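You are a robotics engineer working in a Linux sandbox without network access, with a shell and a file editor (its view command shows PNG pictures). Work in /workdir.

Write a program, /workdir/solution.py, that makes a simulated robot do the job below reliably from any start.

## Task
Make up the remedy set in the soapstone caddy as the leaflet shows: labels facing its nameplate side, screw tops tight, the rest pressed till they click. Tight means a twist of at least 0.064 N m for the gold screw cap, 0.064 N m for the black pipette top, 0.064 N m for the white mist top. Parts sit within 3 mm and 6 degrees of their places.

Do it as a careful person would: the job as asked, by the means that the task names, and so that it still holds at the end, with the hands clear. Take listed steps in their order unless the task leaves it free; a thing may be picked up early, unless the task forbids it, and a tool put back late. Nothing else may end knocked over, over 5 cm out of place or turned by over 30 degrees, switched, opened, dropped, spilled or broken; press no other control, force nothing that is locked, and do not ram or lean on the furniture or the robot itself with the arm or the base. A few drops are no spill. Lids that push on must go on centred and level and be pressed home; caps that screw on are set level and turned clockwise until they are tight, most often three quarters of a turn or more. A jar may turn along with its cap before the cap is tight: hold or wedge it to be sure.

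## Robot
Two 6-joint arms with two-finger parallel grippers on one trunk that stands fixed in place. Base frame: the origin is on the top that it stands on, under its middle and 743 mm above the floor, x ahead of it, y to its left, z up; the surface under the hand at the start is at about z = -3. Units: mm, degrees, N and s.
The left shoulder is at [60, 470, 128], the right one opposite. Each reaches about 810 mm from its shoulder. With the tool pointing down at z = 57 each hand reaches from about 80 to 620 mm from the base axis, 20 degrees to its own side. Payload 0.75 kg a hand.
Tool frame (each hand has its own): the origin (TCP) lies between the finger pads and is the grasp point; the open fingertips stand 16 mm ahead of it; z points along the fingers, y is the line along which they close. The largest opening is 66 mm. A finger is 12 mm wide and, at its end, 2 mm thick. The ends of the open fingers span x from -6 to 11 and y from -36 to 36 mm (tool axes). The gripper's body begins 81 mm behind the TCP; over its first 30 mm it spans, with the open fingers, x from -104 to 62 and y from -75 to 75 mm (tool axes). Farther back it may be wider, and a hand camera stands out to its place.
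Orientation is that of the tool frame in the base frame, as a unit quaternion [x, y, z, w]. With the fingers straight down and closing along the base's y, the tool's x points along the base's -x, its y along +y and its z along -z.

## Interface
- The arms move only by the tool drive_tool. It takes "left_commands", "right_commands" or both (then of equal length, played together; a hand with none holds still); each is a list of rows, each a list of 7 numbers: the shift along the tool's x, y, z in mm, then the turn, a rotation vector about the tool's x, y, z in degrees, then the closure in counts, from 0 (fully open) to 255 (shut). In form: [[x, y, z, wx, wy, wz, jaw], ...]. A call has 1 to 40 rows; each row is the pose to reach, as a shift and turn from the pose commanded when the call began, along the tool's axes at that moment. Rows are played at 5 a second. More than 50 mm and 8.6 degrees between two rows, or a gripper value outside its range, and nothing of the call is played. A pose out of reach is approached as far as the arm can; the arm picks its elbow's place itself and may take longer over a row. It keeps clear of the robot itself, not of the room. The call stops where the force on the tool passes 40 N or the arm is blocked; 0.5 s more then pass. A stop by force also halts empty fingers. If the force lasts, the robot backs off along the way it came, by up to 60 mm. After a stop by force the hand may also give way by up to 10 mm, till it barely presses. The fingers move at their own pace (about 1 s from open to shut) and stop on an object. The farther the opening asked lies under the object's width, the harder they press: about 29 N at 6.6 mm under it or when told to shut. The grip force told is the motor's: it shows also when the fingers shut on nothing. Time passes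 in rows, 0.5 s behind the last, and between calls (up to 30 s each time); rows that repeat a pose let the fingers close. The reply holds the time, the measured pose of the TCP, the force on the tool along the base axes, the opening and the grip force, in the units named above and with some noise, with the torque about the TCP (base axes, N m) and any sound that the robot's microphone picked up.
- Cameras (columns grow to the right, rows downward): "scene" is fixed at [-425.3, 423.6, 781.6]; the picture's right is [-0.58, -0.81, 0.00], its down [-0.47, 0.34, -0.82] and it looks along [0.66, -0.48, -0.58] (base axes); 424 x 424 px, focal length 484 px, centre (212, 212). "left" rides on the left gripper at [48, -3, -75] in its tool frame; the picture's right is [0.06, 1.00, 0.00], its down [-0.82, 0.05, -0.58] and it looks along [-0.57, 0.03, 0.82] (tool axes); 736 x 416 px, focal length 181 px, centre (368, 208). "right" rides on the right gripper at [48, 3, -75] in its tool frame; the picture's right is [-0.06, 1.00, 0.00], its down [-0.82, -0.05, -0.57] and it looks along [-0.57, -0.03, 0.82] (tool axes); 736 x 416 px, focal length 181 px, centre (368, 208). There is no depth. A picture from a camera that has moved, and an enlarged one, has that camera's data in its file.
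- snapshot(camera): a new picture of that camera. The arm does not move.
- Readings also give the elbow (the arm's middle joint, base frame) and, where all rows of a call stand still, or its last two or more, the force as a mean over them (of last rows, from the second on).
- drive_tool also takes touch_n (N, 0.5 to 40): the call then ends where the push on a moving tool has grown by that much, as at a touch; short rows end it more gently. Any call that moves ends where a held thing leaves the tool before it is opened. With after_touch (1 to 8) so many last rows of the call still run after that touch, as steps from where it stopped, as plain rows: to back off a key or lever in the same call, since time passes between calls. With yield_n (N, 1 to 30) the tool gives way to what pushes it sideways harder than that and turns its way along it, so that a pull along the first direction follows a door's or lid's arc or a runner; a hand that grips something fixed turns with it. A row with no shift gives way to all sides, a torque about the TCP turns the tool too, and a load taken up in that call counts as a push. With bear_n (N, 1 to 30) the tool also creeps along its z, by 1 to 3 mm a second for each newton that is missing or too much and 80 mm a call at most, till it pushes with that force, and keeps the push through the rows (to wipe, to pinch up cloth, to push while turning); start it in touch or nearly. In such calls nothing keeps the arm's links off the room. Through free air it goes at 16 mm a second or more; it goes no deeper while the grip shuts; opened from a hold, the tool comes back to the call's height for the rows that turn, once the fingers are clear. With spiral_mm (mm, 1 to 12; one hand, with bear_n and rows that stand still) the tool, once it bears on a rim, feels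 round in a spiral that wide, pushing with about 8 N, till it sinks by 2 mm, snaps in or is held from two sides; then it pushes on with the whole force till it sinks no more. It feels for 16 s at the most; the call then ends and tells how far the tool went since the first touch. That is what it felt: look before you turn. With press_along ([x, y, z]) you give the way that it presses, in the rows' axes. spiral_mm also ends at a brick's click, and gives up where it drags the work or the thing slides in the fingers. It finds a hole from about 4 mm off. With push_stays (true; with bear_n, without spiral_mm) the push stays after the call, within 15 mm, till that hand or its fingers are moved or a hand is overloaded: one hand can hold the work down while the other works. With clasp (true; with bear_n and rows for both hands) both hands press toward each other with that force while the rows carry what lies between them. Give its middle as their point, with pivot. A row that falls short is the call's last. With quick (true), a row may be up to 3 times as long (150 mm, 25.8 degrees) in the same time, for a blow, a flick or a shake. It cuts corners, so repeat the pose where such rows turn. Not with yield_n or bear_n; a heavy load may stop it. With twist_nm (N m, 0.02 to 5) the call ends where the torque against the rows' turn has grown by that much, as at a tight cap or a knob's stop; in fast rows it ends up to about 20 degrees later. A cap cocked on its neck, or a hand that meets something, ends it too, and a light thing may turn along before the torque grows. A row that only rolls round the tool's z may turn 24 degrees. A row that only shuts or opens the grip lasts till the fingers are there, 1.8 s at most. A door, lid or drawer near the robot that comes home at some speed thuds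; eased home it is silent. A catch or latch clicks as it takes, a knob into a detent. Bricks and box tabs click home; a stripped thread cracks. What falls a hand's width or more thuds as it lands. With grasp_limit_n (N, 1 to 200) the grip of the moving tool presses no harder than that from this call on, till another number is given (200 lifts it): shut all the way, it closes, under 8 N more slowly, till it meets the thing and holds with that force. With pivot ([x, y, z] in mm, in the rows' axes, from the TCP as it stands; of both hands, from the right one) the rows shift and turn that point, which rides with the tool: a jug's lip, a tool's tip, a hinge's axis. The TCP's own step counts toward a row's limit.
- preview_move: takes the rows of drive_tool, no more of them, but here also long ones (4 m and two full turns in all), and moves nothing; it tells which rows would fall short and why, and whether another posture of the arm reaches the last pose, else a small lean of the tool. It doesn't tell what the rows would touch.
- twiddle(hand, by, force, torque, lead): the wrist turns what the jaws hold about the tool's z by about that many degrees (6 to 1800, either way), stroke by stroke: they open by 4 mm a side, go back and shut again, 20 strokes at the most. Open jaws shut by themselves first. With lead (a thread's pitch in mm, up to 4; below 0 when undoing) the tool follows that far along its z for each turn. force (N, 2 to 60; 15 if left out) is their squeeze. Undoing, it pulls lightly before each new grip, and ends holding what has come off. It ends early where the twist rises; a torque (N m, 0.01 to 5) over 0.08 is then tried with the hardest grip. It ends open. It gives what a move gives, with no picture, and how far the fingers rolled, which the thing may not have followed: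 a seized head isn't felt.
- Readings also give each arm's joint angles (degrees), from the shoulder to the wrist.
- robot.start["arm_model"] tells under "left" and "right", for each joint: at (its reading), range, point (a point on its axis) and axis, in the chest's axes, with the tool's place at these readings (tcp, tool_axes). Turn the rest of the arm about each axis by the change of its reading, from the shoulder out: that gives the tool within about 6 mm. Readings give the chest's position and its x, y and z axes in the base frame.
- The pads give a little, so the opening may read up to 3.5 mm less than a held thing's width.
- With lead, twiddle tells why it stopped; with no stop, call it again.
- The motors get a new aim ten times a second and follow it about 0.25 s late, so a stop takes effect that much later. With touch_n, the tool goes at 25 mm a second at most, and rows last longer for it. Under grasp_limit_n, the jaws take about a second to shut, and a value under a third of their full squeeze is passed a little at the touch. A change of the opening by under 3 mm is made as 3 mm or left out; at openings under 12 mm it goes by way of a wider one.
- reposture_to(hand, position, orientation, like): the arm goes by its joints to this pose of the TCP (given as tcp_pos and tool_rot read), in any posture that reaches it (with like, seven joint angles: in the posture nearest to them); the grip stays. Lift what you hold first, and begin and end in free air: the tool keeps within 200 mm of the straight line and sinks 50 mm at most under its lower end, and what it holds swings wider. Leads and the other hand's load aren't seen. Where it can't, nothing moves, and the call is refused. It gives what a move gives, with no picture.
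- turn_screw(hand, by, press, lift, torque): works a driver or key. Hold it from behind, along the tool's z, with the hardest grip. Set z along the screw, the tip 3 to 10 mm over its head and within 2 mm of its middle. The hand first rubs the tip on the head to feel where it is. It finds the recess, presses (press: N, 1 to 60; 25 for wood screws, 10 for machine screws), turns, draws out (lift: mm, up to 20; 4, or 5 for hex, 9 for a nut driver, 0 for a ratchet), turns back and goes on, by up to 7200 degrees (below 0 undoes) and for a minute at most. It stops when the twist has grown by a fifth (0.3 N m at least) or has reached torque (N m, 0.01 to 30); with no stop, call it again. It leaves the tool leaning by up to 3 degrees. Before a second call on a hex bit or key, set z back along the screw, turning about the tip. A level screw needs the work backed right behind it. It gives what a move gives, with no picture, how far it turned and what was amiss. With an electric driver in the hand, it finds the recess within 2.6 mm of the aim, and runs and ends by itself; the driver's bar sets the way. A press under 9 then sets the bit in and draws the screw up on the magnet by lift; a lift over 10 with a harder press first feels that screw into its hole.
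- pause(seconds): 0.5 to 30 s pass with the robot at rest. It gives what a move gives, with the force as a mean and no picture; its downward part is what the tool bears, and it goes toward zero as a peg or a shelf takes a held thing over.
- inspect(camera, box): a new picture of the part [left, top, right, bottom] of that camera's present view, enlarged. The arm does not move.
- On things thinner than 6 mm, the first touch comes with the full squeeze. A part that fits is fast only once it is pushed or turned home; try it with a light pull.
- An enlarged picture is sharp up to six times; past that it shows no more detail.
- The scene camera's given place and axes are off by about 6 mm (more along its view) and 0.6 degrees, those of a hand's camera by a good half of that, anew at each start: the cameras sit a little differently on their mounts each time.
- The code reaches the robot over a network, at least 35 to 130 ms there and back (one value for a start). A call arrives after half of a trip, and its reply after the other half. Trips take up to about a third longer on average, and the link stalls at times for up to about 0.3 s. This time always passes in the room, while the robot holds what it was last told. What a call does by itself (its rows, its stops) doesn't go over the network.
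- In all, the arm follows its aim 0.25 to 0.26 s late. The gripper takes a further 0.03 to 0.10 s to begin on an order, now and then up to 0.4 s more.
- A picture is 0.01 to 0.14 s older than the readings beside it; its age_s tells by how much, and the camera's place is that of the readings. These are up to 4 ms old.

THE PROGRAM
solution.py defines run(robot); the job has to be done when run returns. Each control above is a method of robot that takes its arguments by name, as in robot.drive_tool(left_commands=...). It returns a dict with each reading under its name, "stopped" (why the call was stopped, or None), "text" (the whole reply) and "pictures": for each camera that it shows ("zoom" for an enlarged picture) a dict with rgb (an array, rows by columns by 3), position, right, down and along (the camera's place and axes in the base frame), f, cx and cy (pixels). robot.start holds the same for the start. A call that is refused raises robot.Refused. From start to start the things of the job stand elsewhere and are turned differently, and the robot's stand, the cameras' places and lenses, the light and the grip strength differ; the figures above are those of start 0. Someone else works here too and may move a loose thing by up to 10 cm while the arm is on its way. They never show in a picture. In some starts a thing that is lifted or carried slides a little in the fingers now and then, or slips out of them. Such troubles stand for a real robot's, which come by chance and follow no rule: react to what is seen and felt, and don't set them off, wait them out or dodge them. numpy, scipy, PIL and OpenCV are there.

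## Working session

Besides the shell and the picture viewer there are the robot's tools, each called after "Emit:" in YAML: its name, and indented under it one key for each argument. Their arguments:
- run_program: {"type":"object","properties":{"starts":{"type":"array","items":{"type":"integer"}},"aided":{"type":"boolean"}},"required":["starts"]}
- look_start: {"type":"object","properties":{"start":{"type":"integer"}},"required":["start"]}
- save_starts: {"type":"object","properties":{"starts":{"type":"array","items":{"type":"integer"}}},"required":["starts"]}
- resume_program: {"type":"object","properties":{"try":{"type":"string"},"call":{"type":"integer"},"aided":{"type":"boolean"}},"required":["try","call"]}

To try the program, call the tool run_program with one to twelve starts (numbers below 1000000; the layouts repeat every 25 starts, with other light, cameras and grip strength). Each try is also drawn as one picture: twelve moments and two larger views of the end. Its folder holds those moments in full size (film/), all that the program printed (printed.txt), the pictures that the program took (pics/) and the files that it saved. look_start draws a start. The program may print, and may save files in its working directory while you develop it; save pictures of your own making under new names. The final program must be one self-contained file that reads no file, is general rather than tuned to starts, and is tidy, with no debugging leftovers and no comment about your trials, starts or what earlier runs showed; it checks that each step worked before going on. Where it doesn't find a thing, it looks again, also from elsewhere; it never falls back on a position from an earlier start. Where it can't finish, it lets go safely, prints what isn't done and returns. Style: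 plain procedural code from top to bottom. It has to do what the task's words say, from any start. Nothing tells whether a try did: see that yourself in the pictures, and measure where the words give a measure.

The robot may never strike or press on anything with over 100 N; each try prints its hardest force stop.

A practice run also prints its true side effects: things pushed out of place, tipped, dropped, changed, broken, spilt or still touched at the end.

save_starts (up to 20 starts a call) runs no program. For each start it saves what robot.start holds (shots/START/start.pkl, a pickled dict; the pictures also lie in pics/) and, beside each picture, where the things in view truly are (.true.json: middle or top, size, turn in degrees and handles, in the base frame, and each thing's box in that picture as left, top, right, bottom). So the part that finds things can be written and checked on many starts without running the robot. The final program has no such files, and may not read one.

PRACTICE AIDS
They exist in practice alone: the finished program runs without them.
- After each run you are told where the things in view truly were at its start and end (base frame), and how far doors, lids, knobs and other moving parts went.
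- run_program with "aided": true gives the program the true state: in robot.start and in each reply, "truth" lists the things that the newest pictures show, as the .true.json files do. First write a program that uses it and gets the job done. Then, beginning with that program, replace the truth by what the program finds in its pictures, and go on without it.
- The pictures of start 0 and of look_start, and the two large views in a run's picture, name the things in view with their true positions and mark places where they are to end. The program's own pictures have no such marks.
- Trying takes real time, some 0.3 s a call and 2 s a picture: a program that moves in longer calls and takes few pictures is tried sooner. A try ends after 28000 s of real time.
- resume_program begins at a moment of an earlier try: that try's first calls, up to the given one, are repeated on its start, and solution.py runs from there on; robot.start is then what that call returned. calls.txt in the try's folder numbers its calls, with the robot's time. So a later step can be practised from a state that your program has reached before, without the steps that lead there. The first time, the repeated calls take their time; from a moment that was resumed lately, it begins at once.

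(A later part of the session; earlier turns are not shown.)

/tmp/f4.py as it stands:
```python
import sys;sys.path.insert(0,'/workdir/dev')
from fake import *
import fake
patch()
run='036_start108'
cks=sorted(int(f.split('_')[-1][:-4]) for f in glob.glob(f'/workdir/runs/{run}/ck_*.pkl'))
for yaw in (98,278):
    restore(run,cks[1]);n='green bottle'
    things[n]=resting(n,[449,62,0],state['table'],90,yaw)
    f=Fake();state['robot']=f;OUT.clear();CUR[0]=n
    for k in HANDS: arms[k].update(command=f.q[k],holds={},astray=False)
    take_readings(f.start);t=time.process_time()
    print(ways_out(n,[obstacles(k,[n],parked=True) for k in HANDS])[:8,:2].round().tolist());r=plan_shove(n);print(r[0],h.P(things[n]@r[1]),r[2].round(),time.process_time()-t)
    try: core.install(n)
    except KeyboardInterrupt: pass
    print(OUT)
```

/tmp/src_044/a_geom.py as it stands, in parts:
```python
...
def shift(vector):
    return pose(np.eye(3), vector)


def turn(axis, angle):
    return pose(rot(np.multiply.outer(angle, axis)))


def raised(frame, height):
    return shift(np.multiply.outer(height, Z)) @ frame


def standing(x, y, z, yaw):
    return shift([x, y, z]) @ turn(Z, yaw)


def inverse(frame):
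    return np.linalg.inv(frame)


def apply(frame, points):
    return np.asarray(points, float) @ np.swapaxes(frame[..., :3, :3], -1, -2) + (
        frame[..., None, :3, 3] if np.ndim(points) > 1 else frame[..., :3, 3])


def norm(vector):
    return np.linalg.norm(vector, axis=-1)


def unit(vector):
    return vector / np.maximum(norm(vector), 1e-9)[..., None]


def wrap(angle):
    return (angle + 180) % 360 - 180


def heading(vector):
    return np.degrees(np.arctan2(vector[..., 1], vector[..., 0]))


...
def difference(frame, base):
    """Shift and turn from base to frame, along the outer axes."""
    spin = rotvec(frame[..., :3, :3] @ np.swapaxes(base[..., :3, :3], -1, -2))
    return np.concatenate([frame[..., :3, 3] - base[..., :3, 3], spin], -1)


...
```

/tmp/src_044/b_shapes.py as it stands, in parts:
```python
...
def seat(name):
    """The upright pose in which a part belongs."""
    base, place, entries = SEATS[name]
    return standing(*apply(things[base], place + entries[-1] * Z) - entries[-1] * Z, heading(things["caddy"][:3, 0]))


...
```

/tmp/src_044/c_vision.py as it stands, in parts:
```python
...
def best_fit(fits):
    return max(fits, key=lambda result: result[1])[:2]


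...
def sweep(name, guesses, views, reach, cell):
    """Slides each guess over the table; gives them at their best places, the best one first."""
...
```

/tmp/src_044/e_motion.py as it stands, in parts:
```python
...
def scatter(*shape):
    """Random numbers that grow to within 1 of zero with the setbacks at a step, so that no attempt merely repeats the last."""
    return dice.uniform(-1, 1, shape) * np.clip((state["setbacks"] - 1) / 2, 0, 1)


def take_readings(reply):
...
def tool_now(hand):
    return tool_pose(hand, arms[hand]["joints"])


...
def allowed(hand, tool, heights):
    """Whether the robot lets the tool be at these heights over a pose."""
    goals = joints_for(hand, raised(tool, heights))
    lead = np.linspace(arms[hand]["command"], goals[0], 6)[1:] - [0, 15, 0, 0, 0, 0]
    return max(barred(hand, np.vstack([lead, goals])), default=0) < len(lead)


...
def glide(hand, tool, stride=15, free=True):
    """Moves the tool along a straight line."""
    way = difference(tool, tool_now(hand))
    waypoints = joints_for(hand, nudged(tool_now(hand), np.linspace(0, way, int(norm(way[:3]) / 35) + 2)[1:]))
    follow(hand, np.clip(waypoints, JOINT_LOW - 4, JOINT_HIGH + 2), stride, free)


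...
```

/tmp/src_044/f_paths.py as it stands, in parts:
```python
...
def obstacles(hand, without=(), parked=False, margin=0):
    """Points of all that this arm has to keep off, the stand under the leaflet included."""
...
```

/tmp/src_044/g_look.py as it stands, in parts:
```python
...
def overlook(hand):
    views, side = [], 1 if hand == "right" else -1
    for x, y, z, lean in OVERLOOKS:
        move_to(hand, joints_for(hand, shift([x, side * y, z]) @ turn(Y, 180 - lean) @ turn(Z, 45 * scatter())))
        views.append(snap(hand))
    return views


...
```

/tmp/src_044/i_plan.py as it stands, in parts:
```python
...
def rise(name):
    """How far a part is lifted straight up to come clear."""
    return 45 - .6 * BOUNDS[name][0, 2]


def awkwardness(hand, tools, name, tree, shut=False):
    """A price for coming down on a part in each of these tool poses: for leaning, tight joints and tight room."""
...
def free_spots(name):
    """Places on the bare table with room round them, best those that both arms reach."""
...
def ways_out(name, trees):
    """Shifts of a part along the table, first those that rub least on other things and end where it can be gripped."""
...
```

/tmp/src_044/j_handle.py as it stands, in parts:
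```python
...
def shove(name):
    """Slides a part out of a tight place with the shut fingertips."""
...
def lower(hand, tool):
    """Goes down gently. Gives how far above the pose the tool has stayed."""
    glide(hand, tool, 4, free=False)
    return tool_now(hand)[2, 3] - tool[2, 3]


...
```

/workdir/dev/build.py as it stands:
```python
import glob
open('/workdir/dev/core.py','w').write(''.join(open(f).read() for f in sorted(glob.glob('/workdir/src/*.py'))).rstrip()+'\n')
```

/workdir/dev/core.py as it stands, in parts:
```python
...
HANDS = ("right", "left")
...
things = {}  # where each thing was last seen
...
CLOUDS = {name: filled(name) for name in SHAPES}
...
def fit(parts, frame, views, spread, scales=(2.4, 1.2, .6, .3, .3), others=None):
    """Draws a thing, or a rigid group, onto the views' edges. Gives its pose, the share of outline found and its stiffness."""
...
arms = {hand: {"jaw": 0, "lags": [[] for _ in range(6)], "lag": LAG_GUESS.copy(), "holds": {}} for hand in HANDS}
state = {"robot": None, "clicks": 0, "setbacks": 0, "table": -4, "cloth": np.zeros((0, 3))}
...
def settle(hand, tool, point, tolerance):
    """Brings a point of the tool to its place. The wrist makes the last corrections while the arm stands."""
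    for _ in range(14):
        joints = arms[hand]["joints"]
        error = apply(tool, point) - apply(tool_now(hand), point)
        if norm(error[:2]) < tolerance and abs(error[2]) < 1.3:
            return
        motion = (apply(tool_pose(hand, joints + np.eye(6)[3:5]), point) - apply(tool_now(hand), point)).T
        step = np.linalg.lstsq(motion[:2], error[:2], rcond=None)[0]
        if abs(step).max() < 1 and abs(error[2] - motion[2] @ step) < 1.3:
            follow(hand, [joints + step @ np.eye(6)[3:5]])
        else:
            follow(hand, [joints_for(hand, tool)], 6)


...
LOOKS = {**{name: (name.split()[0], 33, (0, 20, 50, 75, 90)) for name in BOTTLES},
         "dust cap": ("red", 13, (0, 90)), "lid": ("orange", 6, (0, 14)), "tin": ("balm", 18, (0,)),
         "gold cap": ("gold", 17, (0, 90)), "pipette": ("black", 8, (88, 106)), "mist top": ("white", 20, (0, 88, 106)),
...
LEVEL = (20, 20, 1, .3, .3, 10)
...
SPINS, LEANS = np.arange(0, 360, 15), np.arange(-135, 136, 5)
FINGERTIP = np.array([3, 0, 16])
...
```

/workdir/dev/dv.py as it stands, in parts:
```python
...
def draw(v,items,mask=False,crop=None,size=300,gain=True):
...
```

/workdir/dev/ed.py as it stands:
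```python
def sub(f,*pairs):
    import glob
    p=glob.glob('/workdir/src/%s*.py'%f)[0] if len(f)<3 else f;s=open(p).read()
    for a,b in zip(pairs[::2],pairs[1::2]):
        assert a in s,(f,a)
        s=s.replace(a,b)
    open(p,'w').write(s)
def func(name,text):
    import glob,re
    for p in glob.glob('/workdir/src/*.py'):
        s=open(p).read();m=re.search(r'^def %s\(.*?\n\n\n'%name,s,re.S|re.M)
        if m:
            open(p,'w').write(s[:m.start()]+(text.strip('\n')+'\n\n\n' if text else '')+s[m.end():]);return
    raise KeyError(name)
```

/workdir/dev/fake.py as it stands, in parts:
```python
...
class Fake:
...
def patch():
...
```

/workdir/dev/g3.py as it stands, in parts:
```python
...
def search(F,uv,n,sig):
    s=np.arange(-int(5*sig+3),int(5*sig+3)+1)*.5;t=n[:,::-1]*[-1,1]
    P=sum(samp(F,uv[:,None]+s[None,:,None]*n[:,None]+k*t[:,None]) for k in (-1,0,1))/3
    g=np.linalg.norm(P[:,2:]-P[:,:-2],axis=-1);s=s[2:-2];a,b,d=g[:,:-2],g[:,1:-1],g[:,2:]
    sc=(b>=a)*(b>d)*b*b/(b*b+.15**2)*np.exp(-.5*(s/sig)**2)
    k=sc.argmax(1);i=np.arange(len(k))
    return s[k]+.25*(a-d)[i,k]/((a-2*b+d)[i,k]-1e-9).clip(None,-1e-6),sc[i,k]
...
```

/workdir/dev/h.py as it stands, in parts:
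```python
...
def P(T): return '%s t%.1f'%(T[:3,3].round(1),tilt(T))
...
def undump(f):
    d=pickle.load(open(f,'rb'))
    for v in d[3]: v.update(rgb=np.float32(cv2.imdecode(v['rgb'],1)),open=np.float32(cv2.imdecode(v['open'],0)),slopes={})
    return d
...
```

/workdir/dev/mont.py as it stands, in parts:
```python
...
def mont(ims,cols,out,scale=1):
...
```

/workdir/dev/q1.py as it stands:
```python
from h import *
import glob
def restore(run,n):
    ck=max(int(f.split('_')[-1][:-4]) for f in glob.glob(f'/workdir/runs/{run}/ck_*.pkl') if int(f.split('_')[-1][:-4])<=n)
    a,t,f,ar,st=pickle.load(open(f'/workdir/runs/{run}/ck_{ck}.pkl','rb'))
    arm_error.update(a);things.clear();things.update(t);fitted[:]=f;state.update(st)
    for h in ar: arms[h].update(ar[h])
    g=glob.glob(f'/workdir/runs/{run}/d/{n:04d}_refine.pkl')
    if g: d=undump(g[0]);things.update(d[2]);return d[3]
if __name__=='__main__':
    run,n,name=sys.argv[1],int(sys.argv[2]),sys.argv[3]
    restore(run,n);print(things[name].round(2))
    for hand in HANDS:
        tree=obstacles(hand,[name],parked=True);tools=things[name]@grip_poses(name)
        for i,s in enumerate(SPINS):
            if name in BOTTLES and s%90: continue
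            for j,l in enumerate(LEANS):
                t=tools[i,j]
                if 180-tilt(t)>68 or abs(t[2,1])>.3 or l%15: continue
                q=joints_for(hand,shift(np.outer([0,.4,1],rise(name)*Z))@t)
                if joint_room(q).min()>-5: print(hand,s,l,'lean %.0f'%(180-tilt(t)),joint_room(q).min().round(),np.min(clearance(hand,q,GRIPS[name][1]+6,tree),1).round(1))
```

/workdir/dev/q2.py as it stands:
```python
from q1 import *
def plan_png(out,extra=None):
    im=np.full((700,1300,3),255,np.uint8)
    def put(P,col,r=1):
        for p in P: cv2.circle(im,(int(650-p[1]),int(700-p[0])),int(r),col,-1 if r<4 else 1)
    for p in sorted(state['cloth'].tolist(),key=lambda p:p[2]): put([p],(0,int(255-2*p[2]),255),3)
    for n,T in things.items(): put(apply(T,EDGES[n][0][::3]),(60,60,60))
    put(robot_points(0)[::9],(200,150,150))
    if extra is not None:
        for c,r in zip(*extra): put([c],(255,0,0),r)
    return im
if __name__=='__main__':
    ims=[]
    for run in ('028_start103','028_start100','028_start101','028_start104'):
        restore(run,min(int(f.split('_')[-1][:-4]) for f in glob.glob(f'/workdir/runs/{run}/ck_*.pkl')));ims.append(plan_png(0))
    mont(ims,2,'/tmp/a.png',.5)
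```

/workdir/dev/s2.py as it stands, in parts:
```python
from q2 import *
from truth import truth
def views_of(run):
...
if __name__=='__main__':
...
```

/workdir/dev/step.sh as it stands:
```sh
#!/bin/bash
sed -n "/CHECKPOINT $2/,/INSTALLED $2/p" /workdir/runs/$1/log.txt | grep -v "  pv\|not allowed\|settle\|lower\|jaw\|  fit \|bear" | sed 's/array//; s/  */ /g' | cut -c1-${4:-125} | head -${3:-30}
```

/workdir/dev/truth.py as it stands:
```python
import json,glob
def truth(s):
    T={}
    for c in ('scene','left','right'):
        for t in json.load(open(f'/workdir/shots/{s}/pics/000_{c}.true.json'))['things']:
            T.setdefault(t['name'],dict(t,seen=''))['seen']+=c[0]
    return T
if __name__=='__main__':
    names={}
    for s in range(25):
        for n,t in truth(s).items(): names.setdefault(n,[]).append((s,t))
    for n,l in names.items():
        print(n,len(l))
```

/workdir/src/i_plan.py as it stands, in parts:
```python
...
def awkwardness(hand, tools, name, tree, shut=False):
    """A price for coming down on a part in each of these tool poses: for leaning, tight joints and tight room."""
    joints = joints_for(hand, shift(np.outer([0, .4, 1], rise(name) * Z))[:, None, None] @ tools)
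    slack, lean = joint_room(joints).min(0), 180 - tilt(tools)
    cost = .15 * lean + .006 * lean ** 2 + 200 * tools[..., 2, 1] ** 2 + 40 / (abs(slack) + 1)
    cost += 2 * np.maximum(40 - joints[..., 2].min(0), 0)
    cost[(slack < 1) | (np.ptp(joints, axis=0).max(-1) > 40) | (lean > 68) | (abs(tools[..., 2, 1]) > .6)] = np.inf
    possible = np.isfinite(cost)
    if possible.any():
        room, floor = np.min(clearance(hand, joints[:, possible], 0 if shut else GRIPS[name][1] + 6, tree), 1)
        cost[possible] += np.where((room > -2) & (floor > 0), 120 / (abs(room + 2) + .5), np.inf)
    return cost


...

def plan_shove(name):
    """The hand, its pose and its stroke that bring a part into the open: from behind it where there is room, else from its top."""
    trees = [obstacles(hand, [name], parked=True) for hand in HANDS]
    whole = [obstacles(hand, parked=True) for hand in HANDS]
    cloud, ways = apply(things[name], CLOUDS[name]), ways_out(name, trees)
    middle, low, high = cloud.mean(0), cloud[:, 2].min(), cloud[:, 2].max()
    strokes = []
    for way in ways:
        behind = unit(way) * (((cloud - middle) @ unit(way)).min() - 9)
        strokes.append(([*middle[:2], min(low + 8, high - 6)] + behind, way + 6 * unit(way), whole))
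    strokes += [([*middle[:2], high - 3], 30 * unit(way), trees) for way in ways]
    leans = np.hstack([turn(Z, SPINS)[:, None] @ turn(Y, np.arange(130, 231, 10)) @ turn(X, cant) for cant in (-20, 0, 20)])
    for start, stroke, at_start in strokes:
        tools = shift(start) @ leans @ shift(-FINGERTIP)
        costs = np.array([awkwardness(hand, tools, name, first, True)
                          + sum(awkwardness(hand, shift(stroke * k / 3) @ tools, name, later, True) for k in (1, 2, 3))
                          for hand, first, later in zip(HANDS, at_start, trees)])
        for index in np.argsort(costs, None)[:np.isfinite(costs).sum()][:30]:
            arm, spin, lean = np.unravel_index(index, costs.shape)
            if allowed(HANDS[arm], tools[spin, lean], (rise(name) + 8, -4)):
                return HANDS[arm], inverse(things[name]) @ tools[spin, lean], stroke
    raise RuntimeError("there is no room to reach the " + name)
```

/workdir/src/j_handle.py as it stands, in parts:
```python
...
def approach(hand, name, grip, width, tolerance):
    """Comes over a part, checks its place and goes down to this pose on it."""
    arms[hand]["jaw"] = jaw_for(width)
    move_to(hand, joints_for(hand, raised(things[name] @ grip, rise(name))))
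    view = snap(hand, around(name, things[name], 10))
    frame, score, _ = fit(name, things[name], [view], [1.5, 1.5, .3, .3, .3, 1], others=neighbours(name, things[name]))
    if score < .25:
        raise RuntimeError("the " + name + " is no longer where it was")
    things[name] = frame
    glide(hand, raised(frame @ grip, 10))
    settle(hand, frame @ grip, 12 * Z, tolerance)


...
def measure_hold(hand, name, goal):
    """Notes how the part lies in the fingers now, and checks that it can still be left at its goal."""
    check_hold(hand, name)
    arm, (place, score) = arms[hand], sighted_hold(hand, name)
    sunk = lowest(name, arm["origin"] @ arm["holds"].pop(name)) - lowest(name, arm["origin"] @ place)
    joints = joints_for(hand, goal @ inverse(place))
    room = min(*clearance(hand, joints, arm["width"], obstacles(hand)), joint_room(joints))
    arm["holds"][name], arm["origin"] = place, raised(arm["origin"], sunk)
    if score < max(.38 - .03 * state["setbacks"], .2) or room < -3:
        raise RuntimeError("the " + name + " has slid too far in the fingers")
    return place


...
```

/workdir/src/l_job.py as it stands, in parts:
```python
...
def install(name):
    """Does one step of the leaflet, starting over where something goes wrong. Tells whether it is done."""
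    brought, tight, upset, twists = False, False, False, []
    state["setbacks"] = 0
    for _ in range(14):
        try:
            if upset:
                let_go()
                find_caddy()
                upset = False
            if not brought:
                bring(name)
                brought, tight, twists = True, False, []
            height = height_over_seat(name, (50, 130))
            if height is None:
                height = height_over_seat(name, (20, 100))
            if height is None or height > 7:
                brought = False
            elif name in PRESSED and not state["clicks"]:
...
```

```bash
cd /workdir; dev/step.sh 044_start166 tin 14; echo; grep "CHECKPOINT\|passed its" runs/044_start152/log.txt | cut -c1-60 | tr '\n' ';'; echo; dev/step.sh 044_start152 gold 42 110;  echo; dev/step.sh 044_start152 dust 12; for s in 160 158 171 174; do grep CHECKPOINT runs/044_start$s/log.txt | cut -d' ' -f1,3 | tr '\n' ';'; echo; done
```

```text
412 CHECKPOINT tin
422 refine ['tin'] 0.65 [260.9 223.4 13.2] t0.4 true ([258.0, 219.0, 12.0], -90.0, 0)
423 plan tin left direct [ 306. -135. 21.] leans 25.0 25.0
433 PRINT With the tin: INJECTED drop at [283.9 -37.6 217.6] t153.0
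456 refine ['tin'] 0.17 [283.7 -42.7 1.5] t3.5 true ([254.0, 34.0, 19.0], 21.0, 59)
468 find tin None
520 find tin None
520 PRINT With the tin: the tin is not to be seen
584 find tin None
584 PRINT With the tin: the tin is not to be seen
648 find tin None
648 PRINT With the tin: the tin is not to be seen
712 find tin None
712 PRINT With the tin: the tin is not to be seen

124 CHECKPOINT blue bottle;217 CHECKPOINT green bottle;385 CHECKPOINT red bottle;497 CHECKPOINT tin;622 CHECKPOINT roller;808 CHECKPOINT gold cap;1043   reply drive_tool {'stopped': 'stopped in row 7 (right;1043 PRINT With the gold cap: stopped in row 7 (right hand):;1542 CHECKPOINT pipette;1759 CHECKPOINT mist top;2026 CHECKPOINT dust cap;2351 CHECKPOINT lid;
808 CHECKPOINT gold cap
818 refine ['gold cap'] 0.71 [ 267.3 -262.8 14.2] t89.9 true ([271.0, -262.0, 15.0], -161.0, 90)
819 plan gold cap right direct [275. 17. 59.] leans 45.0 45.0
830 PRINT With the gold cap: INJECTED drop at [246.1 -27.9 131.3] t134.9
852 refine ['gold cap'] 0.25 [267.8 -48. 5.7] t83.3 true ([288.0, -69.0, 34.0], -96.0, 90)
864 find gold cap [300.5 -71.6 34. ] t89.2
872 refine ['gold cap'] 0.70 [284.1 -70.4 34. ] t89.9 true ([288.0, -69.0, 34.0], -96.0, 90)
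872 plan gold cap NONE
873 DRAG gold cap right [280.9 -69.6 59.1] t180.0 [-29. -8. 0.]
892 refine ['gold cap'] 0.24 [276.5 -66. 17.5] t99.0 true ([286.0, -70.0, 34.0], -97.0, 90)
904 find gold cap None
956 find gold cap [298.6 -72.4 34.3] t92.5
964 refine ['gold cap'] 0.68 [282.3 -70.5 33.9] t89.8 true ([286.0, -70.0, 34.0], -97.0, 90)
972 refine ['gold cap'] 0.72 [282.2 -70.7 34. ] t89.9 true ([286.0, -70.0, 34.0], -97.0, 90)
972 plan gold cap NONE
973 DRAG gold cap right [279. -69.9 59. ] t180.0 [-29. -8. 0.]
990 refine ['gold cap'] 0.53 [274.6 -57. 3. ] t77.9 true ([279.0, -71.0, 35.0], -100.0, 89)
998 refine ['gold cap'] 0.74 [275.4 -71.6 34.4] t89.2 true ([279.0, -71.0, 35.0], -100.0, 89)
998 plan gold cap NONE
999 DRAG gold cap right [270.3 -47.1 42.1] t127.2 [-25. -93. 0.]
1029 refine ['gold cap'] 0.71 [275.2 -71.2 34.1] t89.3 true ([279.0, -70.0, 35.0], -100.0, 89)
1029 plan gold cap NONE
1030 DRAG gold cap right [267. -45.9 37.9] t130.0 [-25. -93. 0.]
1043 reply drive_tool {'stopped': 'stopped in row 7 (right hand): the force on the tool passed its limit at 40
1043 PRINT With the gold cap: stopped in row 7 (right hand): the force on the tool passed its limit at 40 N (t
1065 refine ['gold cap'] 0.65 [275.2 -71.1 34.2] t89.1 true ([279.0, -70.0, 35.0], -100.0, 89)
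1065 plan gold cap NONE
1066 DRAG gold cap right [267. -45.8 38. ] t130.0 [-25. -93. 0.]
1102 refine ['gold cap'] 0.09 [ 267.9 -156.2 11.6] t88.0 true ([285.0, -97.0, 34.0], 15.0, 90)
1114 find gold cap [ 330.2 -379. 19.5] t89.5
1122 refine ['gold cap'] 0.18 [ 298.6 -383.5 28.6] t78.2 true ([285.0, -97.0, 34.0], 15.0, 90)
1175 find gold cap [ 285.5 -114. 33.1] t89.1
1183 refine ['gold cap'] 0.77 [281. -97.6 33.9] t89.8 true ([285.0, -97.0, 34.0], 15.0, 90)
1183 plan gold cap NONE
1184 DRAG gold cap right [ 294.3 -126.2 42.2] t150.0 [-68. 68. 0.]
1200 refine ['gold cap'] 0.72 [280.9 -97.5 33.7] t90.0 true ([285.0, -97.0, 34.0], 14.0, 90)
1200 plan gold cap NONE
1201 DRAG gold cap right [ 294.3 -126.1 42.1] t150.0 [-68. 68. 0.]
1217 refine ['gold cap'] 0.73 [281. -97.8 33.8] t89.9 true ([285.0, -97.0, 34.0], 14.0, 90)
1217 plan gold cap NONE
1218 DRAG gold cap right [ 294.3 -126.3 42.2] t150.0 [-68. 68. 0.]
1235 refine ['gold cap'] 0.75 [280.8 -97.5 33.9] t89.7 true ([285.0, -97.0, 34.0], 14.0, 90)

2026 CHECKPOINT dust cap
2034 refine ['dust cap'] 0.74 [ 493.8 -345.4 6.2] t0.4 true ([497.0, -345.0, 8.0], 61.0, 0)
2034 plan dust cap NONE
2035 DRAG dust cap right [ 489.2 -357.7 25.8] t136.0 [ 15. -26. 0.]
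2038 PRINT With the dust cap: the dust cap is no longer where it was
2059 refine ['dust cap'] 0.73 [ 493.9 -345.5 6.3] t0.4 true ([497.0, -345.0, 8.0], 61.0, 0)
2059 plan dust cap NONE
2060 DRAG dust cap right [ 489.3 -357.8 25.9] t136.0 [ -8. -29. 0.]
2063 PRINT With the dust cap: the dust cap is no longer where it was
2084 refine ['dust cap'] 0.73 [ 493.9 -345.5 6.4] t0.2 true ([497.0, -345.0, 8.0], 61.0, 0)
2084 plan dust cap NONE
2085 DRAG dust cap right [ 489.4 -357.8 26. ] t136.0 [ 15. -26. 0.]
124 blue;221 green;265 red;364 tin;469 roller;679 gold;891 pipette;1110 mist;1281 dust;1393 lid;
124 blue;168 green;210 red;324 tin;399 roller;554 gold;793 pipette;965 mist;1143 dust;1272 lid;
124 blue;217 green;352 red;487 tin;556 roller;811 gold;1002 pipette;1202 mist;1397 dust;1527 lid;
124 blue;366 green;402 red;442 tin;529 roller;675 gold;845 pipette;1020 mist;1646 dust;1831 lid;
```

```bash
cd /workdir/dev; cat > /tmp/r5.py <<'E'
import sys;sys.path.insert(0,'/workdir/dev')
from q1 import *
for run,ns in (('044_start152',(124,808,1542,2026,2351)),('044_start166',(124,1818,3000)),('044_start174',(124,1831))):
  for n in ns:
    restore(run,n);print(n,[(k[:4],things[k][:2,3].round().tolist(),round(heading(things[k][:3,0]))) for k in ('leaflet','wall','holder','board')],len(state['cloth']))
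run='044_start152';restore(run,1542)
fs=sorted(glob.glob(f'/workdir/runs/{run}/d/*overlook.pkl'));print([f[-17:-13] for f in fs])
fs=[f for f in fs if int(f[-17:-13])<2026]
L,R=undump(fs[-2])[3],undump(fs[-1])[3]
mont([draw(v,[('leaflet',things['leaflet'])]) for v in L[2:5]+R[2:5]],3,'/tmp/m.png',.5)
E
python3 /tmp/r5.py
```

```text
124 [('leaf', [429.0, -34.0], -97), ('wall', [410.0, -666.0], -3), ('hold', [268.0, -350.0], -93), ('boar', [303.0, 211.0], -91)] 1200
808 [('leaf', [429.0, -34.0], -97), ('wall', [410.0, -666.0], -3), ('hold', [268.0, -350.0], -93), ('boar', [303.0, 211.0], -91)] 1200
1542 [('leaf', [442.0, -140.0], -86), ('wall', [403.0, -665.0], -3), ('hold', [268.0, -350.0], -93), ('boar', [304.0, 211.0], -91)] 1377
2026 [('leaf', [442.0, -140.0], -86), ('wall', [403.0, -665.0], -3), ('hold', [268.0, -350.0], -93), ('boar', [304.0, 211.0], -91)] 1377
2351 [('leaf', [442.0, -140.0], -86), ('wall', [403.0, -665.0], -3), ('hold', [268.0, -350.0], -93), ('boar', [304.0, 211.0], -91)] 1377
124 [('leaf', [432.0, -79.0], -90), ('wall', [450.0, -643.0], 0), ('hold', [304.0, -337.0], -90), ('boar', [301.0, 223.0], -90)] 1558
1818 [('leaf', [433.0, -79.0], -90), ('wall', [388.0, -647.0], 0), ('hold', [304.0, -337.0], -90), ('boar', [302.0, 223.0], -90)] 1246
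3000 [('leaf', [417.0, -79.0], -91), ('wall', [478.0, -645.0], 0), ('hold', [304.0, -337.0], -90), ('boar', [302.0, 223.0], -90)] 1440
124 [('leaf', [413.0, 7.0], -88), ('wall', [436.0, -616.0], 2), ('hold', [309.0, -313.0], -88), ('boar', [288.0, 247.0], -88)] 1439
1831 [('leaf', [413.0, 8.0], -88), ('wall', [354.0, -620.0], 2), ('hold', [309.0, -313.0], -88), ('boar', [289.0, 245.0], -89)] 1400
['0098', '0124', '0930', '0956', '1149', '1175']
```

View /tmp/m.png

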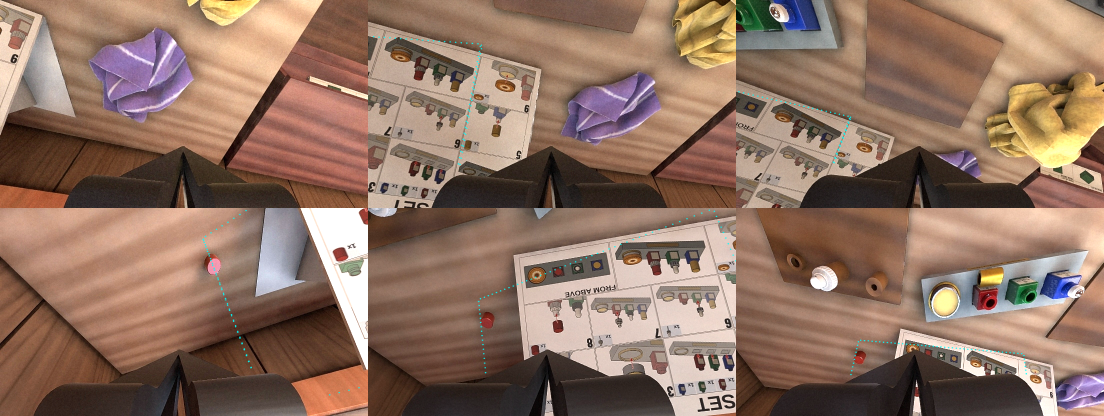

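```bash
cd /workdir/dev; python3 - <<'E'
from ed import *
func('find_leaflet','''
def find_leaflet(views):
    """Its printed lines look like its sides, so it is tried all along each straight line on the table that may be its foot."""
    feet = [foot for x in (400, 450, 500, 550) for foot in
            sweep("wall", [standing(x, -60, state["table"], yaw) for yaw in range(-115, -64)], views, 50, 2.5)[:4:3]]
    guesses = [foot @ shift(x * X) @ turn(X, 60) for foot in feet for x in range(-200, 201, 20)]
    fits = sorted((fit("leaflet", guess, views, LEVEL, (6, 3)) for guess in guesses), key=lambda result: -result[1])
    return best_fit(fit("leaflet", frame, views, LEVEL, (4, 2, 1)) for frame, _ in fits[:8])[0]
''')
E
python3 build.py; cat > /tmp/r4.py <<'E'
import sys;sys.path.insert(0,'/workdir/dev')
from s2 import *
J=[]
for run in sorted(glob.glob('/workdir/runs/03[46789]_start*')+glob.glob('/workdir/runs/044_start*')):
    fs=sorted(glob.glob(f'{run}/d/*overlook.pkl'));J+=[(os.path.basename(run),a,b) for a,b in zip(fs[::2],fs[1::2])][:7]
for run,a,b in J[int(sys.argv[1])::2]:
    views_of(run);L,R=undump(a)[3],undump(b)[3];t=time.process_time();vs=L[2:5]+R[2:5]
    F=find_leaflet(vs);T=truth(int(run.split('start')[1])%25).get('leaflet');s=fit('leaflet',F,vs,LEVEL,(1,))[1]
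    print(run[9:],T and int(norm(apply(F@turn(X,-60),96.5*Y)[:2]-T['centre'][:2])),T and round(wrap(heading(F[:3,0])-T['yaw'])),'%d'%(100*s),end='|',flush=True)
print(time.process_time()-t)
E
python3 /tmp/r4.py 0 > /tmp/a0 & python3 /tmp/r4.py 1 > /tmp/a1; wait; cat /tmp/a0 /tmp/a1
```

```text
Traceback (most recent call last):
  File "/tmp/r4.py", line 8, in <module>
    F=find_leaflet(vs);T=truth(int(run.split('start')[1])%25).get('leaflet');s=fit('leaflet',F,vs,LEVEL,(1,))[1]
  File "/workdir/dev/core.py", line 924, in find_leaflet
    return best_fit(fit("leaflet", frame, views, LEVEL, (4, 2, 1)) for frame, _ in fits[:8])[0]
           ~~~~~~~~^^^^^^^^^^^^^^^^^^^^^^^^^^^^^^^^^^^^^^^^^^^^^^^^^^^^^^^^^^^^^^^^^^^^^^^^^
  File "/workdir/dev/core.py", line 386, in best_fit
    return max(fits, key=lambda result: result[1])[:2]
           ~~~^^^^^^^^^^^^^^^^^^^^^^^^^^^^^^^^^^^^
  File "/workdir/dev/core.py", line 924, in <genexpr>
    return best_fit(fit("leaflet", frame, views, LEVEL, (4, 2, 1)) for frame, _ in fits[:8])[0]
                                                                       ^^^^^^^^
ValueError: too many values to unpack (expected 2)
Traceback (most recent call last):
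  File "/tmp/r4.py", line 8, in <module>
    F=find_leaflet(vs);T=truth(int(run.split('start')[1])%25).get('leaflet');s=fit('leaflet',F,vs,LEVEL,(1,))[1]
  File "/workdir/dev/core.py", line 924, in find_leaflet
    return best_fit(fit("leaflet", frame, views, LEVEL, (4, 2, 1)) for frame, _ in fits[:8])[0]
           ~~~~~~~~^^^^^^^^^^^^^^^^^^^^^^^^^^^^^^^^^^^^^^^^^^^^^^^^^^^^^^^^^^^^^^^^^^^^^^^^^
  File "/workdir/dev/core.py", line 386, in best_fit
    return max(fits, key=lambda result: result[1])[:2]
           ~~~^^^^^^^^^^^^^^^^^^^^^^^^^^^^^^^^^^^^
  File "/workdir/dev/core.py", line 924, in <genexpr>
    return best_fit(fit("leaflet", frame, views, LEVEL, (4, 2, 1)) for frame, _ in fits[:8])[0]
                                                                       ^^^^^^^^
ValueError: too many values to unpack (expected 2)
```

```bash
cd /workdir/dev; sed -i 's/for frame, _ in fits\[:8\]/for frame, _, _ in fits[:8]/' ../src/g_look.py; python3 build.py; python3 /tmp/r4.py 0 > /tmp/a0 2>&1 & python3 /tmp/r4.py 1 > /tmp/a1 2>&1; wait; tail -n 3 /tmp/a0 /tmp/a1
```

```text
==> /tmp/a0 <==
106 1 0 49|111 10 -1 51|100 6 -1 76|105 4 0 53|108 5 -1 75|109 5 -1 72|112 3 0 71|121 4 0 68|115 2 0 61|118 4 0 64|119 2 0 71|119 2 0 74|119 2 0 71|120 2 0 65|123 1 1 68|139 9 -1 43|126 4 0 70|131 1 0 48|134 7 -1 72|134 7 -1 75|136 9 0 56|145 2 0 74|156 3 0 49|161 9 0 56|163 6 0 68|152 4 0 69|152 4 0 77|160 5 -1 73|166 8 1 74|166 8 1 74|166 8 1 77|166 8 1 77|171 2 0 68|174 3 0 77|1.9385841389999996

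==> /tmp/a1 <==
106 2 1 61|111 9 -1 50|103 9 -1 61|107 4 0 61|109 5 -1 69|110 5 -1 76|114 3 1 72|113 8 0 66|117 None None 66|119 2 0 67|119 2 0 74|119 2 0 73|119 2 0 76|122 2 0 69|124 4 0 65|119 2 0 47|129 3 -1 73|134 7 -1 69|134 7 -1 68|136 9 0 55|142 None None 69|150 6 -1 63|159 7 -1 60|161 10 -1 56|168 5 0 65|152 4 0 74|158 5 0 68|160 5 -1 72|166 8 1 75|166 8 1 74|166 8 1 76|171 2 0 72|171 3 0 68|174 3 0 74|1.8001967100000087
```

```bash
cd /workdir/dev; python3 q1.py 044_start152 1183 "gold cap" | awk 'NR<4 || $1=="right"' | head -30; python3 - <<'E'
from q1 import *
restore('044_start152',1183);print(np.round(free_spots('gold cap')).tolist(),[(k,apply(inverse(things['caddy']),things[k][:3,3]).round().tolist()) for k in ('gold cap','red bottle','dust cap','roller')])
o=sorted(glob.glob('/workdir/runs/044_start152/o/0872_*')+glob.glob('/workdir/runs/044_start152/o/1029_*')+glob.glob('/workdir/runs/044_start152/o/1183_*')+glob.glob('/workdir/runs/044_start174/o/1320_*'));mont(o,2,'/tmp/m.png',.8)
E
```

```text
[[   0.13   -0.96   -0.26  285.46]
 [   0.04   -0.26    0.96 -114.  ]
 [  -0.99   -0.13    0.     33.87]
right 0 -135 lean 46 22.0 [-10.8  30. ]
right 0 -120 lean 31 17.0 [-10.4  29.9]
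right 0 -105 lean 17 25.0 [-10.7  30.2]
right 0 -90 lean 8 40.0 [-9.2 30.8]
right 0 -75 lean 17 41.0 [-9.8 30.3]
right 0 -60 lean 31 30.0 [-12.4  30.2]
right 0 -45 lean 45 14.0 [-14.9  25.1]
right 0 -30 lean 60 -0.0 [-14.  -16.1]
right 15 -135 lean 46 35.0 [-11.6  30. ]
right 15 -120 lean 31 35.0 [-10.7  29.9]
right 15 -105 lean 17 43.0 [-10.6  30.2]
right 15 -90 lean 7 42.0 [-10.6  30.8]
right 15 -75 lean 17 33.0 [-9.7 30.3]
right 15 -60 lean 31 19.0 [-10.5  30.2]
right 15 -45 lean 45 5.0 [-14.9  25.1]
right 180 30 lean 60 0.0 [-15.1  27.1]
right 180 45 lean 45 15.0 [-14.7  30. ]
right 180 60 lean 31 20.0 [-7.5 29.9]
right 180 75 lean 17 24.0 [-11.5  30.2]
right 180 90 lean 8 32.0 [-9.7 30.8]
right 180 105 lean 17 25.0 [-11.   30.3]
right 180 120 lean 31 17.0 [-8.7 30.2]
right 180 135 lean 46 22.0 [-10.   24.2]
right 195 45 lean 45 5.0 [-14.9  30. ]
right 195 60 lean 31 19.0 [-7.6 29.9]
right 195 75 lean 17 33.0 [-10.7  30.2]
right 195 90 lean 7 42.0 [-10.8  30.8]
[[140.0, -45.0, -6.0], [125.0, 30.0, -6.0], [110.0, 90.0, -6.0]] [('gold cap', [34.0, -27.0, 40.0]), ('red bottle', [24.0, 0.0, 11.0]), ('dust cap', [314.0, 111.0, -0.0]), ('roller', [-96.0, 0.0, 70.0])]
```

View /tmp/m.png

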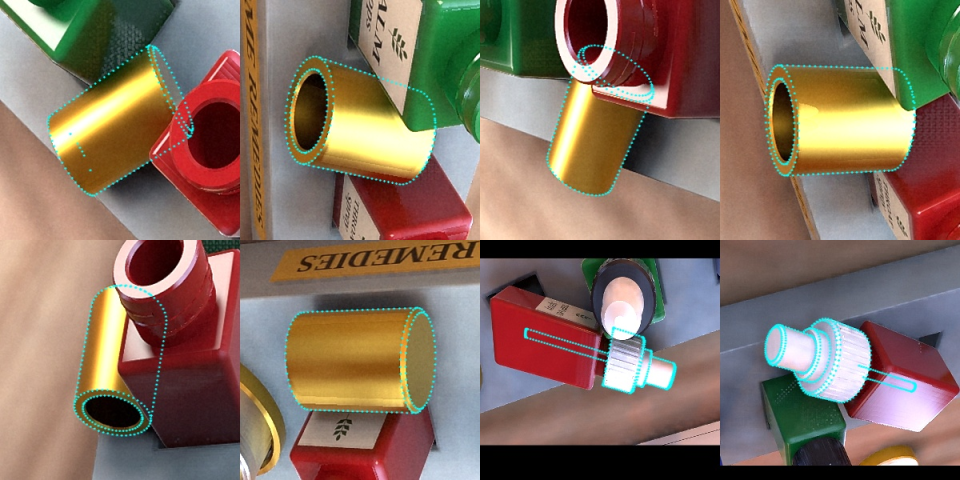

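```bash
cd /workdir; awk '$1>=999 && $1<=1045 || $1>=1066 && $1<=1100 || $1>=1184 && $1<=1200' runs/044_start152/log.txt | grep -v refine | cut -c1-140; dev/step.sh 044_start152 gold 100 110 | tail -n +43 | grep -v "NONE" | head -24
```

```text
999 DRAG gold cap right [270.3 -47.1  42.1] t127.2 [-25. -93.   0.]
1003   fit approach 0.72 [-0.5  0.4  0.2  0.   0.  -0. ]
1018   settle [ 0.99  0.73 26.24] [ 1.3 -2.1 -0.2]
1019   lower [ 0.7  0.7 30.9  1.6 -2.2 -0.3] [-10.3, -13.8, 32.4]
1029 plan gold cap NONE
1030 DRAG gold cap right [267.  -45.9  37.9] t130.0 [-25. -93.   0.]
1033   fit approach 0.52 [ 0.1 -0.3  0.   0.   0.  -0. ]
1043   reply drive_tool {'stopped': 'stopped in row 7 (right hand): the force on the tool passed its limit at 40 N (the readings are from af
1043 PRINT With the gold cap: stopped in row 7 (right hand): the force on the tool passed its limit at 40 N (the readings are from after the
1066 DRAG gold cap right [267.  -45.8  38. ] t130.0 [-25. -93.   0.]
1069   fit approach 0.57 [ 0.1 -0.4  0.   0.   0.  -0.1]
1084   settle [-2.82  1.7  19.96] [ 1.1 -1.5  0. ]
1085   lower [-3.   1.6 24.6  1.4 -1.9 -0.1] [-14.7, -9.3, 34.0]
1184 DRAG gold cap right [ 294.3 -126.2   42.2] t150.0 [-68.  68.   0.]
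1187   fit approach 0.60 [ 0.2 -0.6 -0.  -0.  -0.  -0.2]
1189   settle [ 0.14 -0.24  0.3 ] [-0.1 -0.  -0.1]
1190   lower [ 0.5 -0.9 -0.1 -0.1 -0.   0. ] [1.5, 1.9, 5.8]
1200 plan gold cap NONE
1236 DRAG gold cap right [ 294.1 -126.1 42.2] t150.0 [-68. 68. 0.]
1244 PRINT With the gold cap: no grip brings the gold cap to its place
1265 refine ['gold cap'] 0.70 [280.7 -97.6 34.1] t89.9 true ([285.0, -97.0, 34.0], 14.0, 90)
1266 DRAG gold cap right [ 294. -126.2 42.4] t150.0 [-68. 68. 0.]
1282 refine ['gold cap'] 0.64 [280.8 -98. 34.2] t90.3 true ([285.0, -97.0, 34.0], 14.0, 90)
1290 refine ['gold cap'] 0.70 [280.8 -97.9 33.9] t89.9 true ([285.0, -97.0, 34.0], 14.0, 90)
1291 DRAG gold cap right [275.8 -69.8 40.3] t140.0 [-25. -93. 0.]
1315 refine ['gold cap'] 0.13 [ 261.2 -177.6 42.8] t85.2 true ([226.0, -135.0, 7.0], -103.0, 90)
1327 find gold cap [ 204.9 -132.5 6.8] t92.1
1335 refine ['gold cap'] 0.76 [ 221.8 -136.3 6.7] t90.1 true ([226.0, -135.0, 7.0], -103.0, 90)
1336 plan gold cap right stage [122. 78. 6.] leans 15.0 15.0
1365 refine ['gold cap'] 0.66 [110.6 90.2 6.8] t90.0 true ([116.0, 93.0, 7.0], 45.0, 90)
1373 refine ['gold cap'] 0.70 [110.9 90.3 7.1] t89.9 true ([116.0, 93.0, 7.0], 45.0, 90)
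1374 plan gold cap left direct [275. 19. 58.] leans 40.0 50.0
1388 hold gold cap 0.67 [ 0.4 0.2 -0. 0. -0.2 0. ]
1392 hold gold cap 0.71 [ 0.1 0. -0.1 0. -0. 0. ]
1407 SEAT gold cap 4.2 [-0.1 -0.2 4.2 -0. 0.3 -1. ] true (([-95.9, -0.6, 68. ]), -61.0, 0)
1473 SCREW gold cap False 55 5 7 1 4 7 7 4 8 6 8 1 2 med 0.05
1483 SEAT gold cap 1.6 [-0.1 -0.2 1.6 -0.1 0.2 0.6] true (([-95.9, -0.6, 65. ]), -30.0, 0)
1532 SCREW gold cap True 92 3 2 -2 4 2 7 11 14 16 15 17 14 med 0.05
1542 SEAT gold cap -0.1 [ 0.1 0. -0.1 -0. 0.1 0.4] true (([-96.6, 0.6, 64. ]), 118.0, 0)
1542 INSTALLED gold cap True cpu 300
```

```bash
cd /workdir/dev; grep -c "does not go into" ../runs/03[6-9]_*/log.txt ../runs/040*/printed.txt | grep -v ":0"; grep -h settle ../runs/03[6-9]_*/log.txt | python3 -c "
import sys,re,numpy as np
A=np.array([[float(x) for x in re.search(r'\[(.*?)\]',l)[1].split()] for l in sys.stdin]);n=np.linalg.norm(A,axis=1);print(len(A),A[n>2.5].tolist())"
python3 - <<'E'
from ed import *
sub('e_','''    for _ in range(14):
        joints = arms[hand]["joints"]''','''    for attempt in range(14):
        joints = arms[hand]["joints"]''',
'''            return
        motion = (apply''','''            return
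        if attempt > 1 and norm(error) > 7:
            raise RuntimeError("something is in the " + hand + " hand's way")
        motion = (apply''')
sub('g_','"lid": ("orange", 6, (0, 14)), "tin": ("balm", 18, (0,))','"lid": ("orange", 6, (0, 14, 35, 60)), "tin": ("balm", 18, (0, 30, 60, 90))')
sub('i_','''np.outer([0, .4, 1], rise(name) * Z)''','''np.outer([0, .2, .4, .65, 1], rise(name) * Z)''',
'''np.where((room > -2) & (floor > 0)''','''np.where((room > (1 if shut else -2)) & (floor > 0)''')
func('plan_shove','''
def plan_shove(name):
    """The hand, its pose and its stroke that bring a part into the open: from behind it where there is room, else from its top."""
    trees, with_part = ([obstacles(hand, without, parked=True) for hand in HANDS] for without in ([name], []))
    cloud = apply(things[name], CLOUDS[name])
    middle, low, high = cloud.mean(0), cloud[:, 2].min(), cloud[:, 2].max()
    leans = np.hstack([turn(Z, SPINS[::2])[:, None] @ turn(Y, np.arange(135, 226, 15)) @ turn(X, cant) for cant in (-20, 0, 20)])
    options = []
    for rank, way in enumerate(ways_out(name, trees)):
        behind = [*middle[:2], min(low + 9, high - 6)] + unit(way) * (((cloud - middle) @ unit(way)).min() - 12)
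        for start, stroke, at_start, extra in ((behind, way + 9 * unit(way), with_part, 0),
                                               ([*middle[:2], high - 4], 30 * unit(way), trees, 250)):
            tools = shift(start) @ leans @ shift(-FINGERTIP)
            for hand, first, later in zip(HANDS, at_start, trees):
                cost = sum(awkwardness(hand, shift(stroke * k / 4) @ tools, name, later if k else first, True) for k in range(5))
                options.append((cost.min() + 8 * rank + extra + 100 * scatter(), hand, np.vstack(tools)[cost.argmin()], stroke))
    for price, hand, tool, stroke in sorted(options, key=lambda option: option[0]):
        if price < np.inf and allowed(hand, tool, (rise(name) + 8, -4)):
            return hand, inverse(things[name]) @ tool, stroke
    raise RuntimeError("there is no room to reach the " + name)
''')
sub('j_','''    glide(hand, raised(frame @ grip, 10))
''','''    if any(lower(hand, raised(frame @ grip, height)) > 6 for height in (25, 10)):
        raise RuntimeError("something is in the " + hand + " hand's way")
''')
sub('l_','''            shove(name)
            continue
''','''            shove(name)
            raise RuntimeError("there was no room to grip it, so it has been pushed aside")
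''','''    state["setbacks"] = 0
    for _ in range(14):''','''    state.update(setbacks=0, clicks=0)
    for _ in range(18):''','''                upset = False
''','''                brought, upset = name in things and norm(difference(things[name], seat(name))[:2]) < 25, False
''')
E
python3 build.py; python3 /tmp/f4.py; cat > /tmp/f5.py <<'E'
import sys;sys.path.insert(0,'/workdir/dev')
from fake import *
patch()
for n in (872,1029,1183):
    restore('044_start152',n);state['setbacks']=0
    f=Fake();state['robot']=f
    for k in HANDS: arms[k].update(command=f.q[k],holds={},astray=False)
    take_readings(f.start);t=time.process_time()
    r=plan_shove('gold cap');print(r[0],h.P(things['gold cap']@r[1]),r[2].round(),time.process_time()-t)
E
python3 /tmp/f5.py
```

```text
../runs/036_start114/log.txt:1
../runs/037_start117/log.txt:1
../runs/037_start120/log.txt:1
1214 [[0.03, 0.33, 2.48], [0.33, 0.62, 2.92], [1.24, -0.6, 3.65], [-0.91, 2.38, 1.24], [-2.03, 2.1, 1.04], [-0.52, 2.87, 1.48], [0.6, 2.31, 1.56], [-2.27, 2.97, 0.88], [0.26, 1.68, 2.38], [0.38, -0.29, 2.76]]
[[-30.0, 52.0], [-42.0, 42.0], [-21.0, 21.0], [-0.0, -90.0], [-15.0, 26.0], [-23.0, 87.0], [-16.0, 58.0], [-23.0, -87.0]]
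left [441.5 108.8  15.5] t165.0 [ -0. -99.   0.] 22.852630824000002
['DRAG', '\n  !! With the green bottle: there was no room to grip it, so it has been pushed aside']
[[-30.0, 52.0], [-23.0, -87.0], [-16.0, 58.0], [-0.0, -90.0], [-15.0, 26.0], [-23.0, 87.0], [-21.0, 21.0], [-16.0, -58.0]]
left [443.4 112.1  15.5] t165.0 [ -0. -99.   0.] 21.974822264000004
['DRAG', '\n  !! With the green bottle: there was no room to grip it, so it has been pushed aside']
right [277.7 -73.9  56.8] t165.0 [-29.  -8.   0.] 15.063802536
right [272.4 -69.6  58.2] t180.0 [-26. -15.   0.] 15.698790155000001
right [ 292.4 -127.6   40. ] t135.0 [-70.  70.   0.] 13.803634436000003
```

```bash
cd /workdir/dev; python3 - <<'E'
from ed import *
sub('j_','''    if any(lower(hand, raised(frame @ grip, height)) > 6 for height in (25, 10)):
        raise RuntimeError("something is in the " + hand + " hand's way")
''','''    for height in (27, 10):
        glide(hand, raised(frame @ grip, height))
        if difference(tool_now(hand), frame @ grip)[2] > height + 7:
            raise RuntimeError("something is in the " + hand + " hand's way")
''')
E
python3 build.py; for r in 036_start114 037_start117 037_start120; do echo == $r; grep -B45 "does not go into" ../runs/$r/log.txt | grep "plan\|hold\|PRINT\|lower" | awk '/lower/{printf "%s ", $0~/\]/?substr($0,index($0,"["),17):""; next}{print}' | cut -c1-420; done; (python3 s2.py ../runs/038_start134 ../runs/039_start163 ../runs/036_start114 & python3 s2.py ../runs/034_start106 ../runs/037_start118 ../runs/044_start160; wait) | cut -c1-200
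```

```text
== 036_start114
189 plan green bottle right direct [312. -69.  10.] leans 10.0 10.0
215   fit measure_hold 0.52 [ 0.   0.  -0.2 -0.2 -0.7  0. ]
215   fit measure_hold 0.52 [ 0.   0.1 -0.5 -0.3 -0.9 -0.1]
[ 1.   0.6  3.    [-0.8 -0.3 -0.4   [ 0.2  0.1  2.7   283 plan red bottle left stage [234. -15.  14.] leans 0.0 0.0
[ 0.8 -1.7  2.  - 308 plan red bottle right direct [ 309. -128.   10.] leans 40.0 50.0
321   fit measure_hold 0.38 [-0.   0.  -0.2  0.   1.2 -0. ]
321   fit measure_hold 0.46 [-1.   0.  -3.5  0.2 -1.  -0.3]
[ 1.3  0.8  6.    [ 1.7  1.6  5.9   [ 1.8  1.3  5.8   [ 1.9  1.7  5.8   [ 2.9  1.7  6.1   345 PRINT With the red bottle: the red bottle does not go into its place
== 037_start117
696   fit measure_hold 0.16 [-0.1  0.  -0.2  0.  -0.5 -0.1]
696   fit measure_hold 0.29 [  1.2   0.4   2.2   0.  -18.9  -0. ]
[ 0.7  0.   0.1   701   fit measure_hold 0.24 [ 0.3 -0.1  0.3  0.1  0.  -0.1]
701   fit measure_hold 0.24 [ 0.3 -0.2  0.6  0.2 -1.5 -0.2]
[ 1.7  1.   6.4   [ 1.4  0.9  6.3   [ 1.6  1.1  6.8   [ 1.4  1.1  6.8   [ 0.8  1.9  6.8   [ 1.2  1.3  6.9   [ 2.2  1.4  7.1   [ 1.6  1.6  6.9   [ 2.   2.   6.9   [ 2.8  0.4  6.7   [ 2.6  0.8  6.6   [ 2.8  0.5  6.6   [ 1.7  0.7  6.9   [ 1.5  2.4  6.6   [ 1.1  2.3  6.4   [ 0.5  1.9  6.9   [ 1.6  0.6  6.8   [ 1.2  1.4  7.1   [ 2.4  1.1  7.4   [ 2.8  1.   7.    [ 3.7  0.3  6.9   [ 3.1  0.7  6.9   [ 2.5  1.4  6.6   [ 2.4 
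== 037_start120
273 plan red bottle right direct [ 309. -174.    3.] leans 0.0 0.0
288   fit measure_hold 0.22 [-0.9 -0.3 -0.3 -0.3  0.4  0.1]
288   fit measure_hold 0.20 [-3.8  0.2 12.   0.8  1.1  0.4]
[-0.3  4.   7.5   [-0.2  4.4  7.2   [ 0.3  4.7  7.    [-1.2  4.   7.2   [-1.3  3.9  7.1   [-1.5  4.7  6.7   [-0.   3.3  6.2   [-0.3  3.2  6.    [-0.   4.1  5.6   [ 1.5  2.7  7.9   [ 1.6  4.3  6.5   [ 1.1  4.   6.5   [ 0.   3.9  8.1   [ 0.1  4.3  6.7   [ 0.1  4.3  6.7   [-1.6  4.1  5.1   [-1.8  3.2  5.2   [-1.6  3.6  4.9   [ 1.4  2.3  5.7   [ 0.9  2.2  5.6   [ 1.1  2.5  5.4   [ 1.1  3.4  8.6   [ 0.8  3.8  7.7   [ 1.  
038_start134 16 gre 45-0 lid 46-0 rol 46-0 []
039_start163 17 dus 49-0 mis 42-0 rol 45-0 []
036_start114 23 gre 49-0 dus 48-0 gol 39-0 mis 40-0 rol 40-0 []
034_start106 54 blu 48-0 gre 47-0 red 42-0 dus 49-0 tin 48-0 gol 37-0 pip 42-0 mis 34-0 rol 40-0 []
037_start118 40 red 44-0 mis 44-0 rol 32-0 []
044_start160 19 red 47-0 pip 46-0 mis 43-0 rol 38-0 []
```

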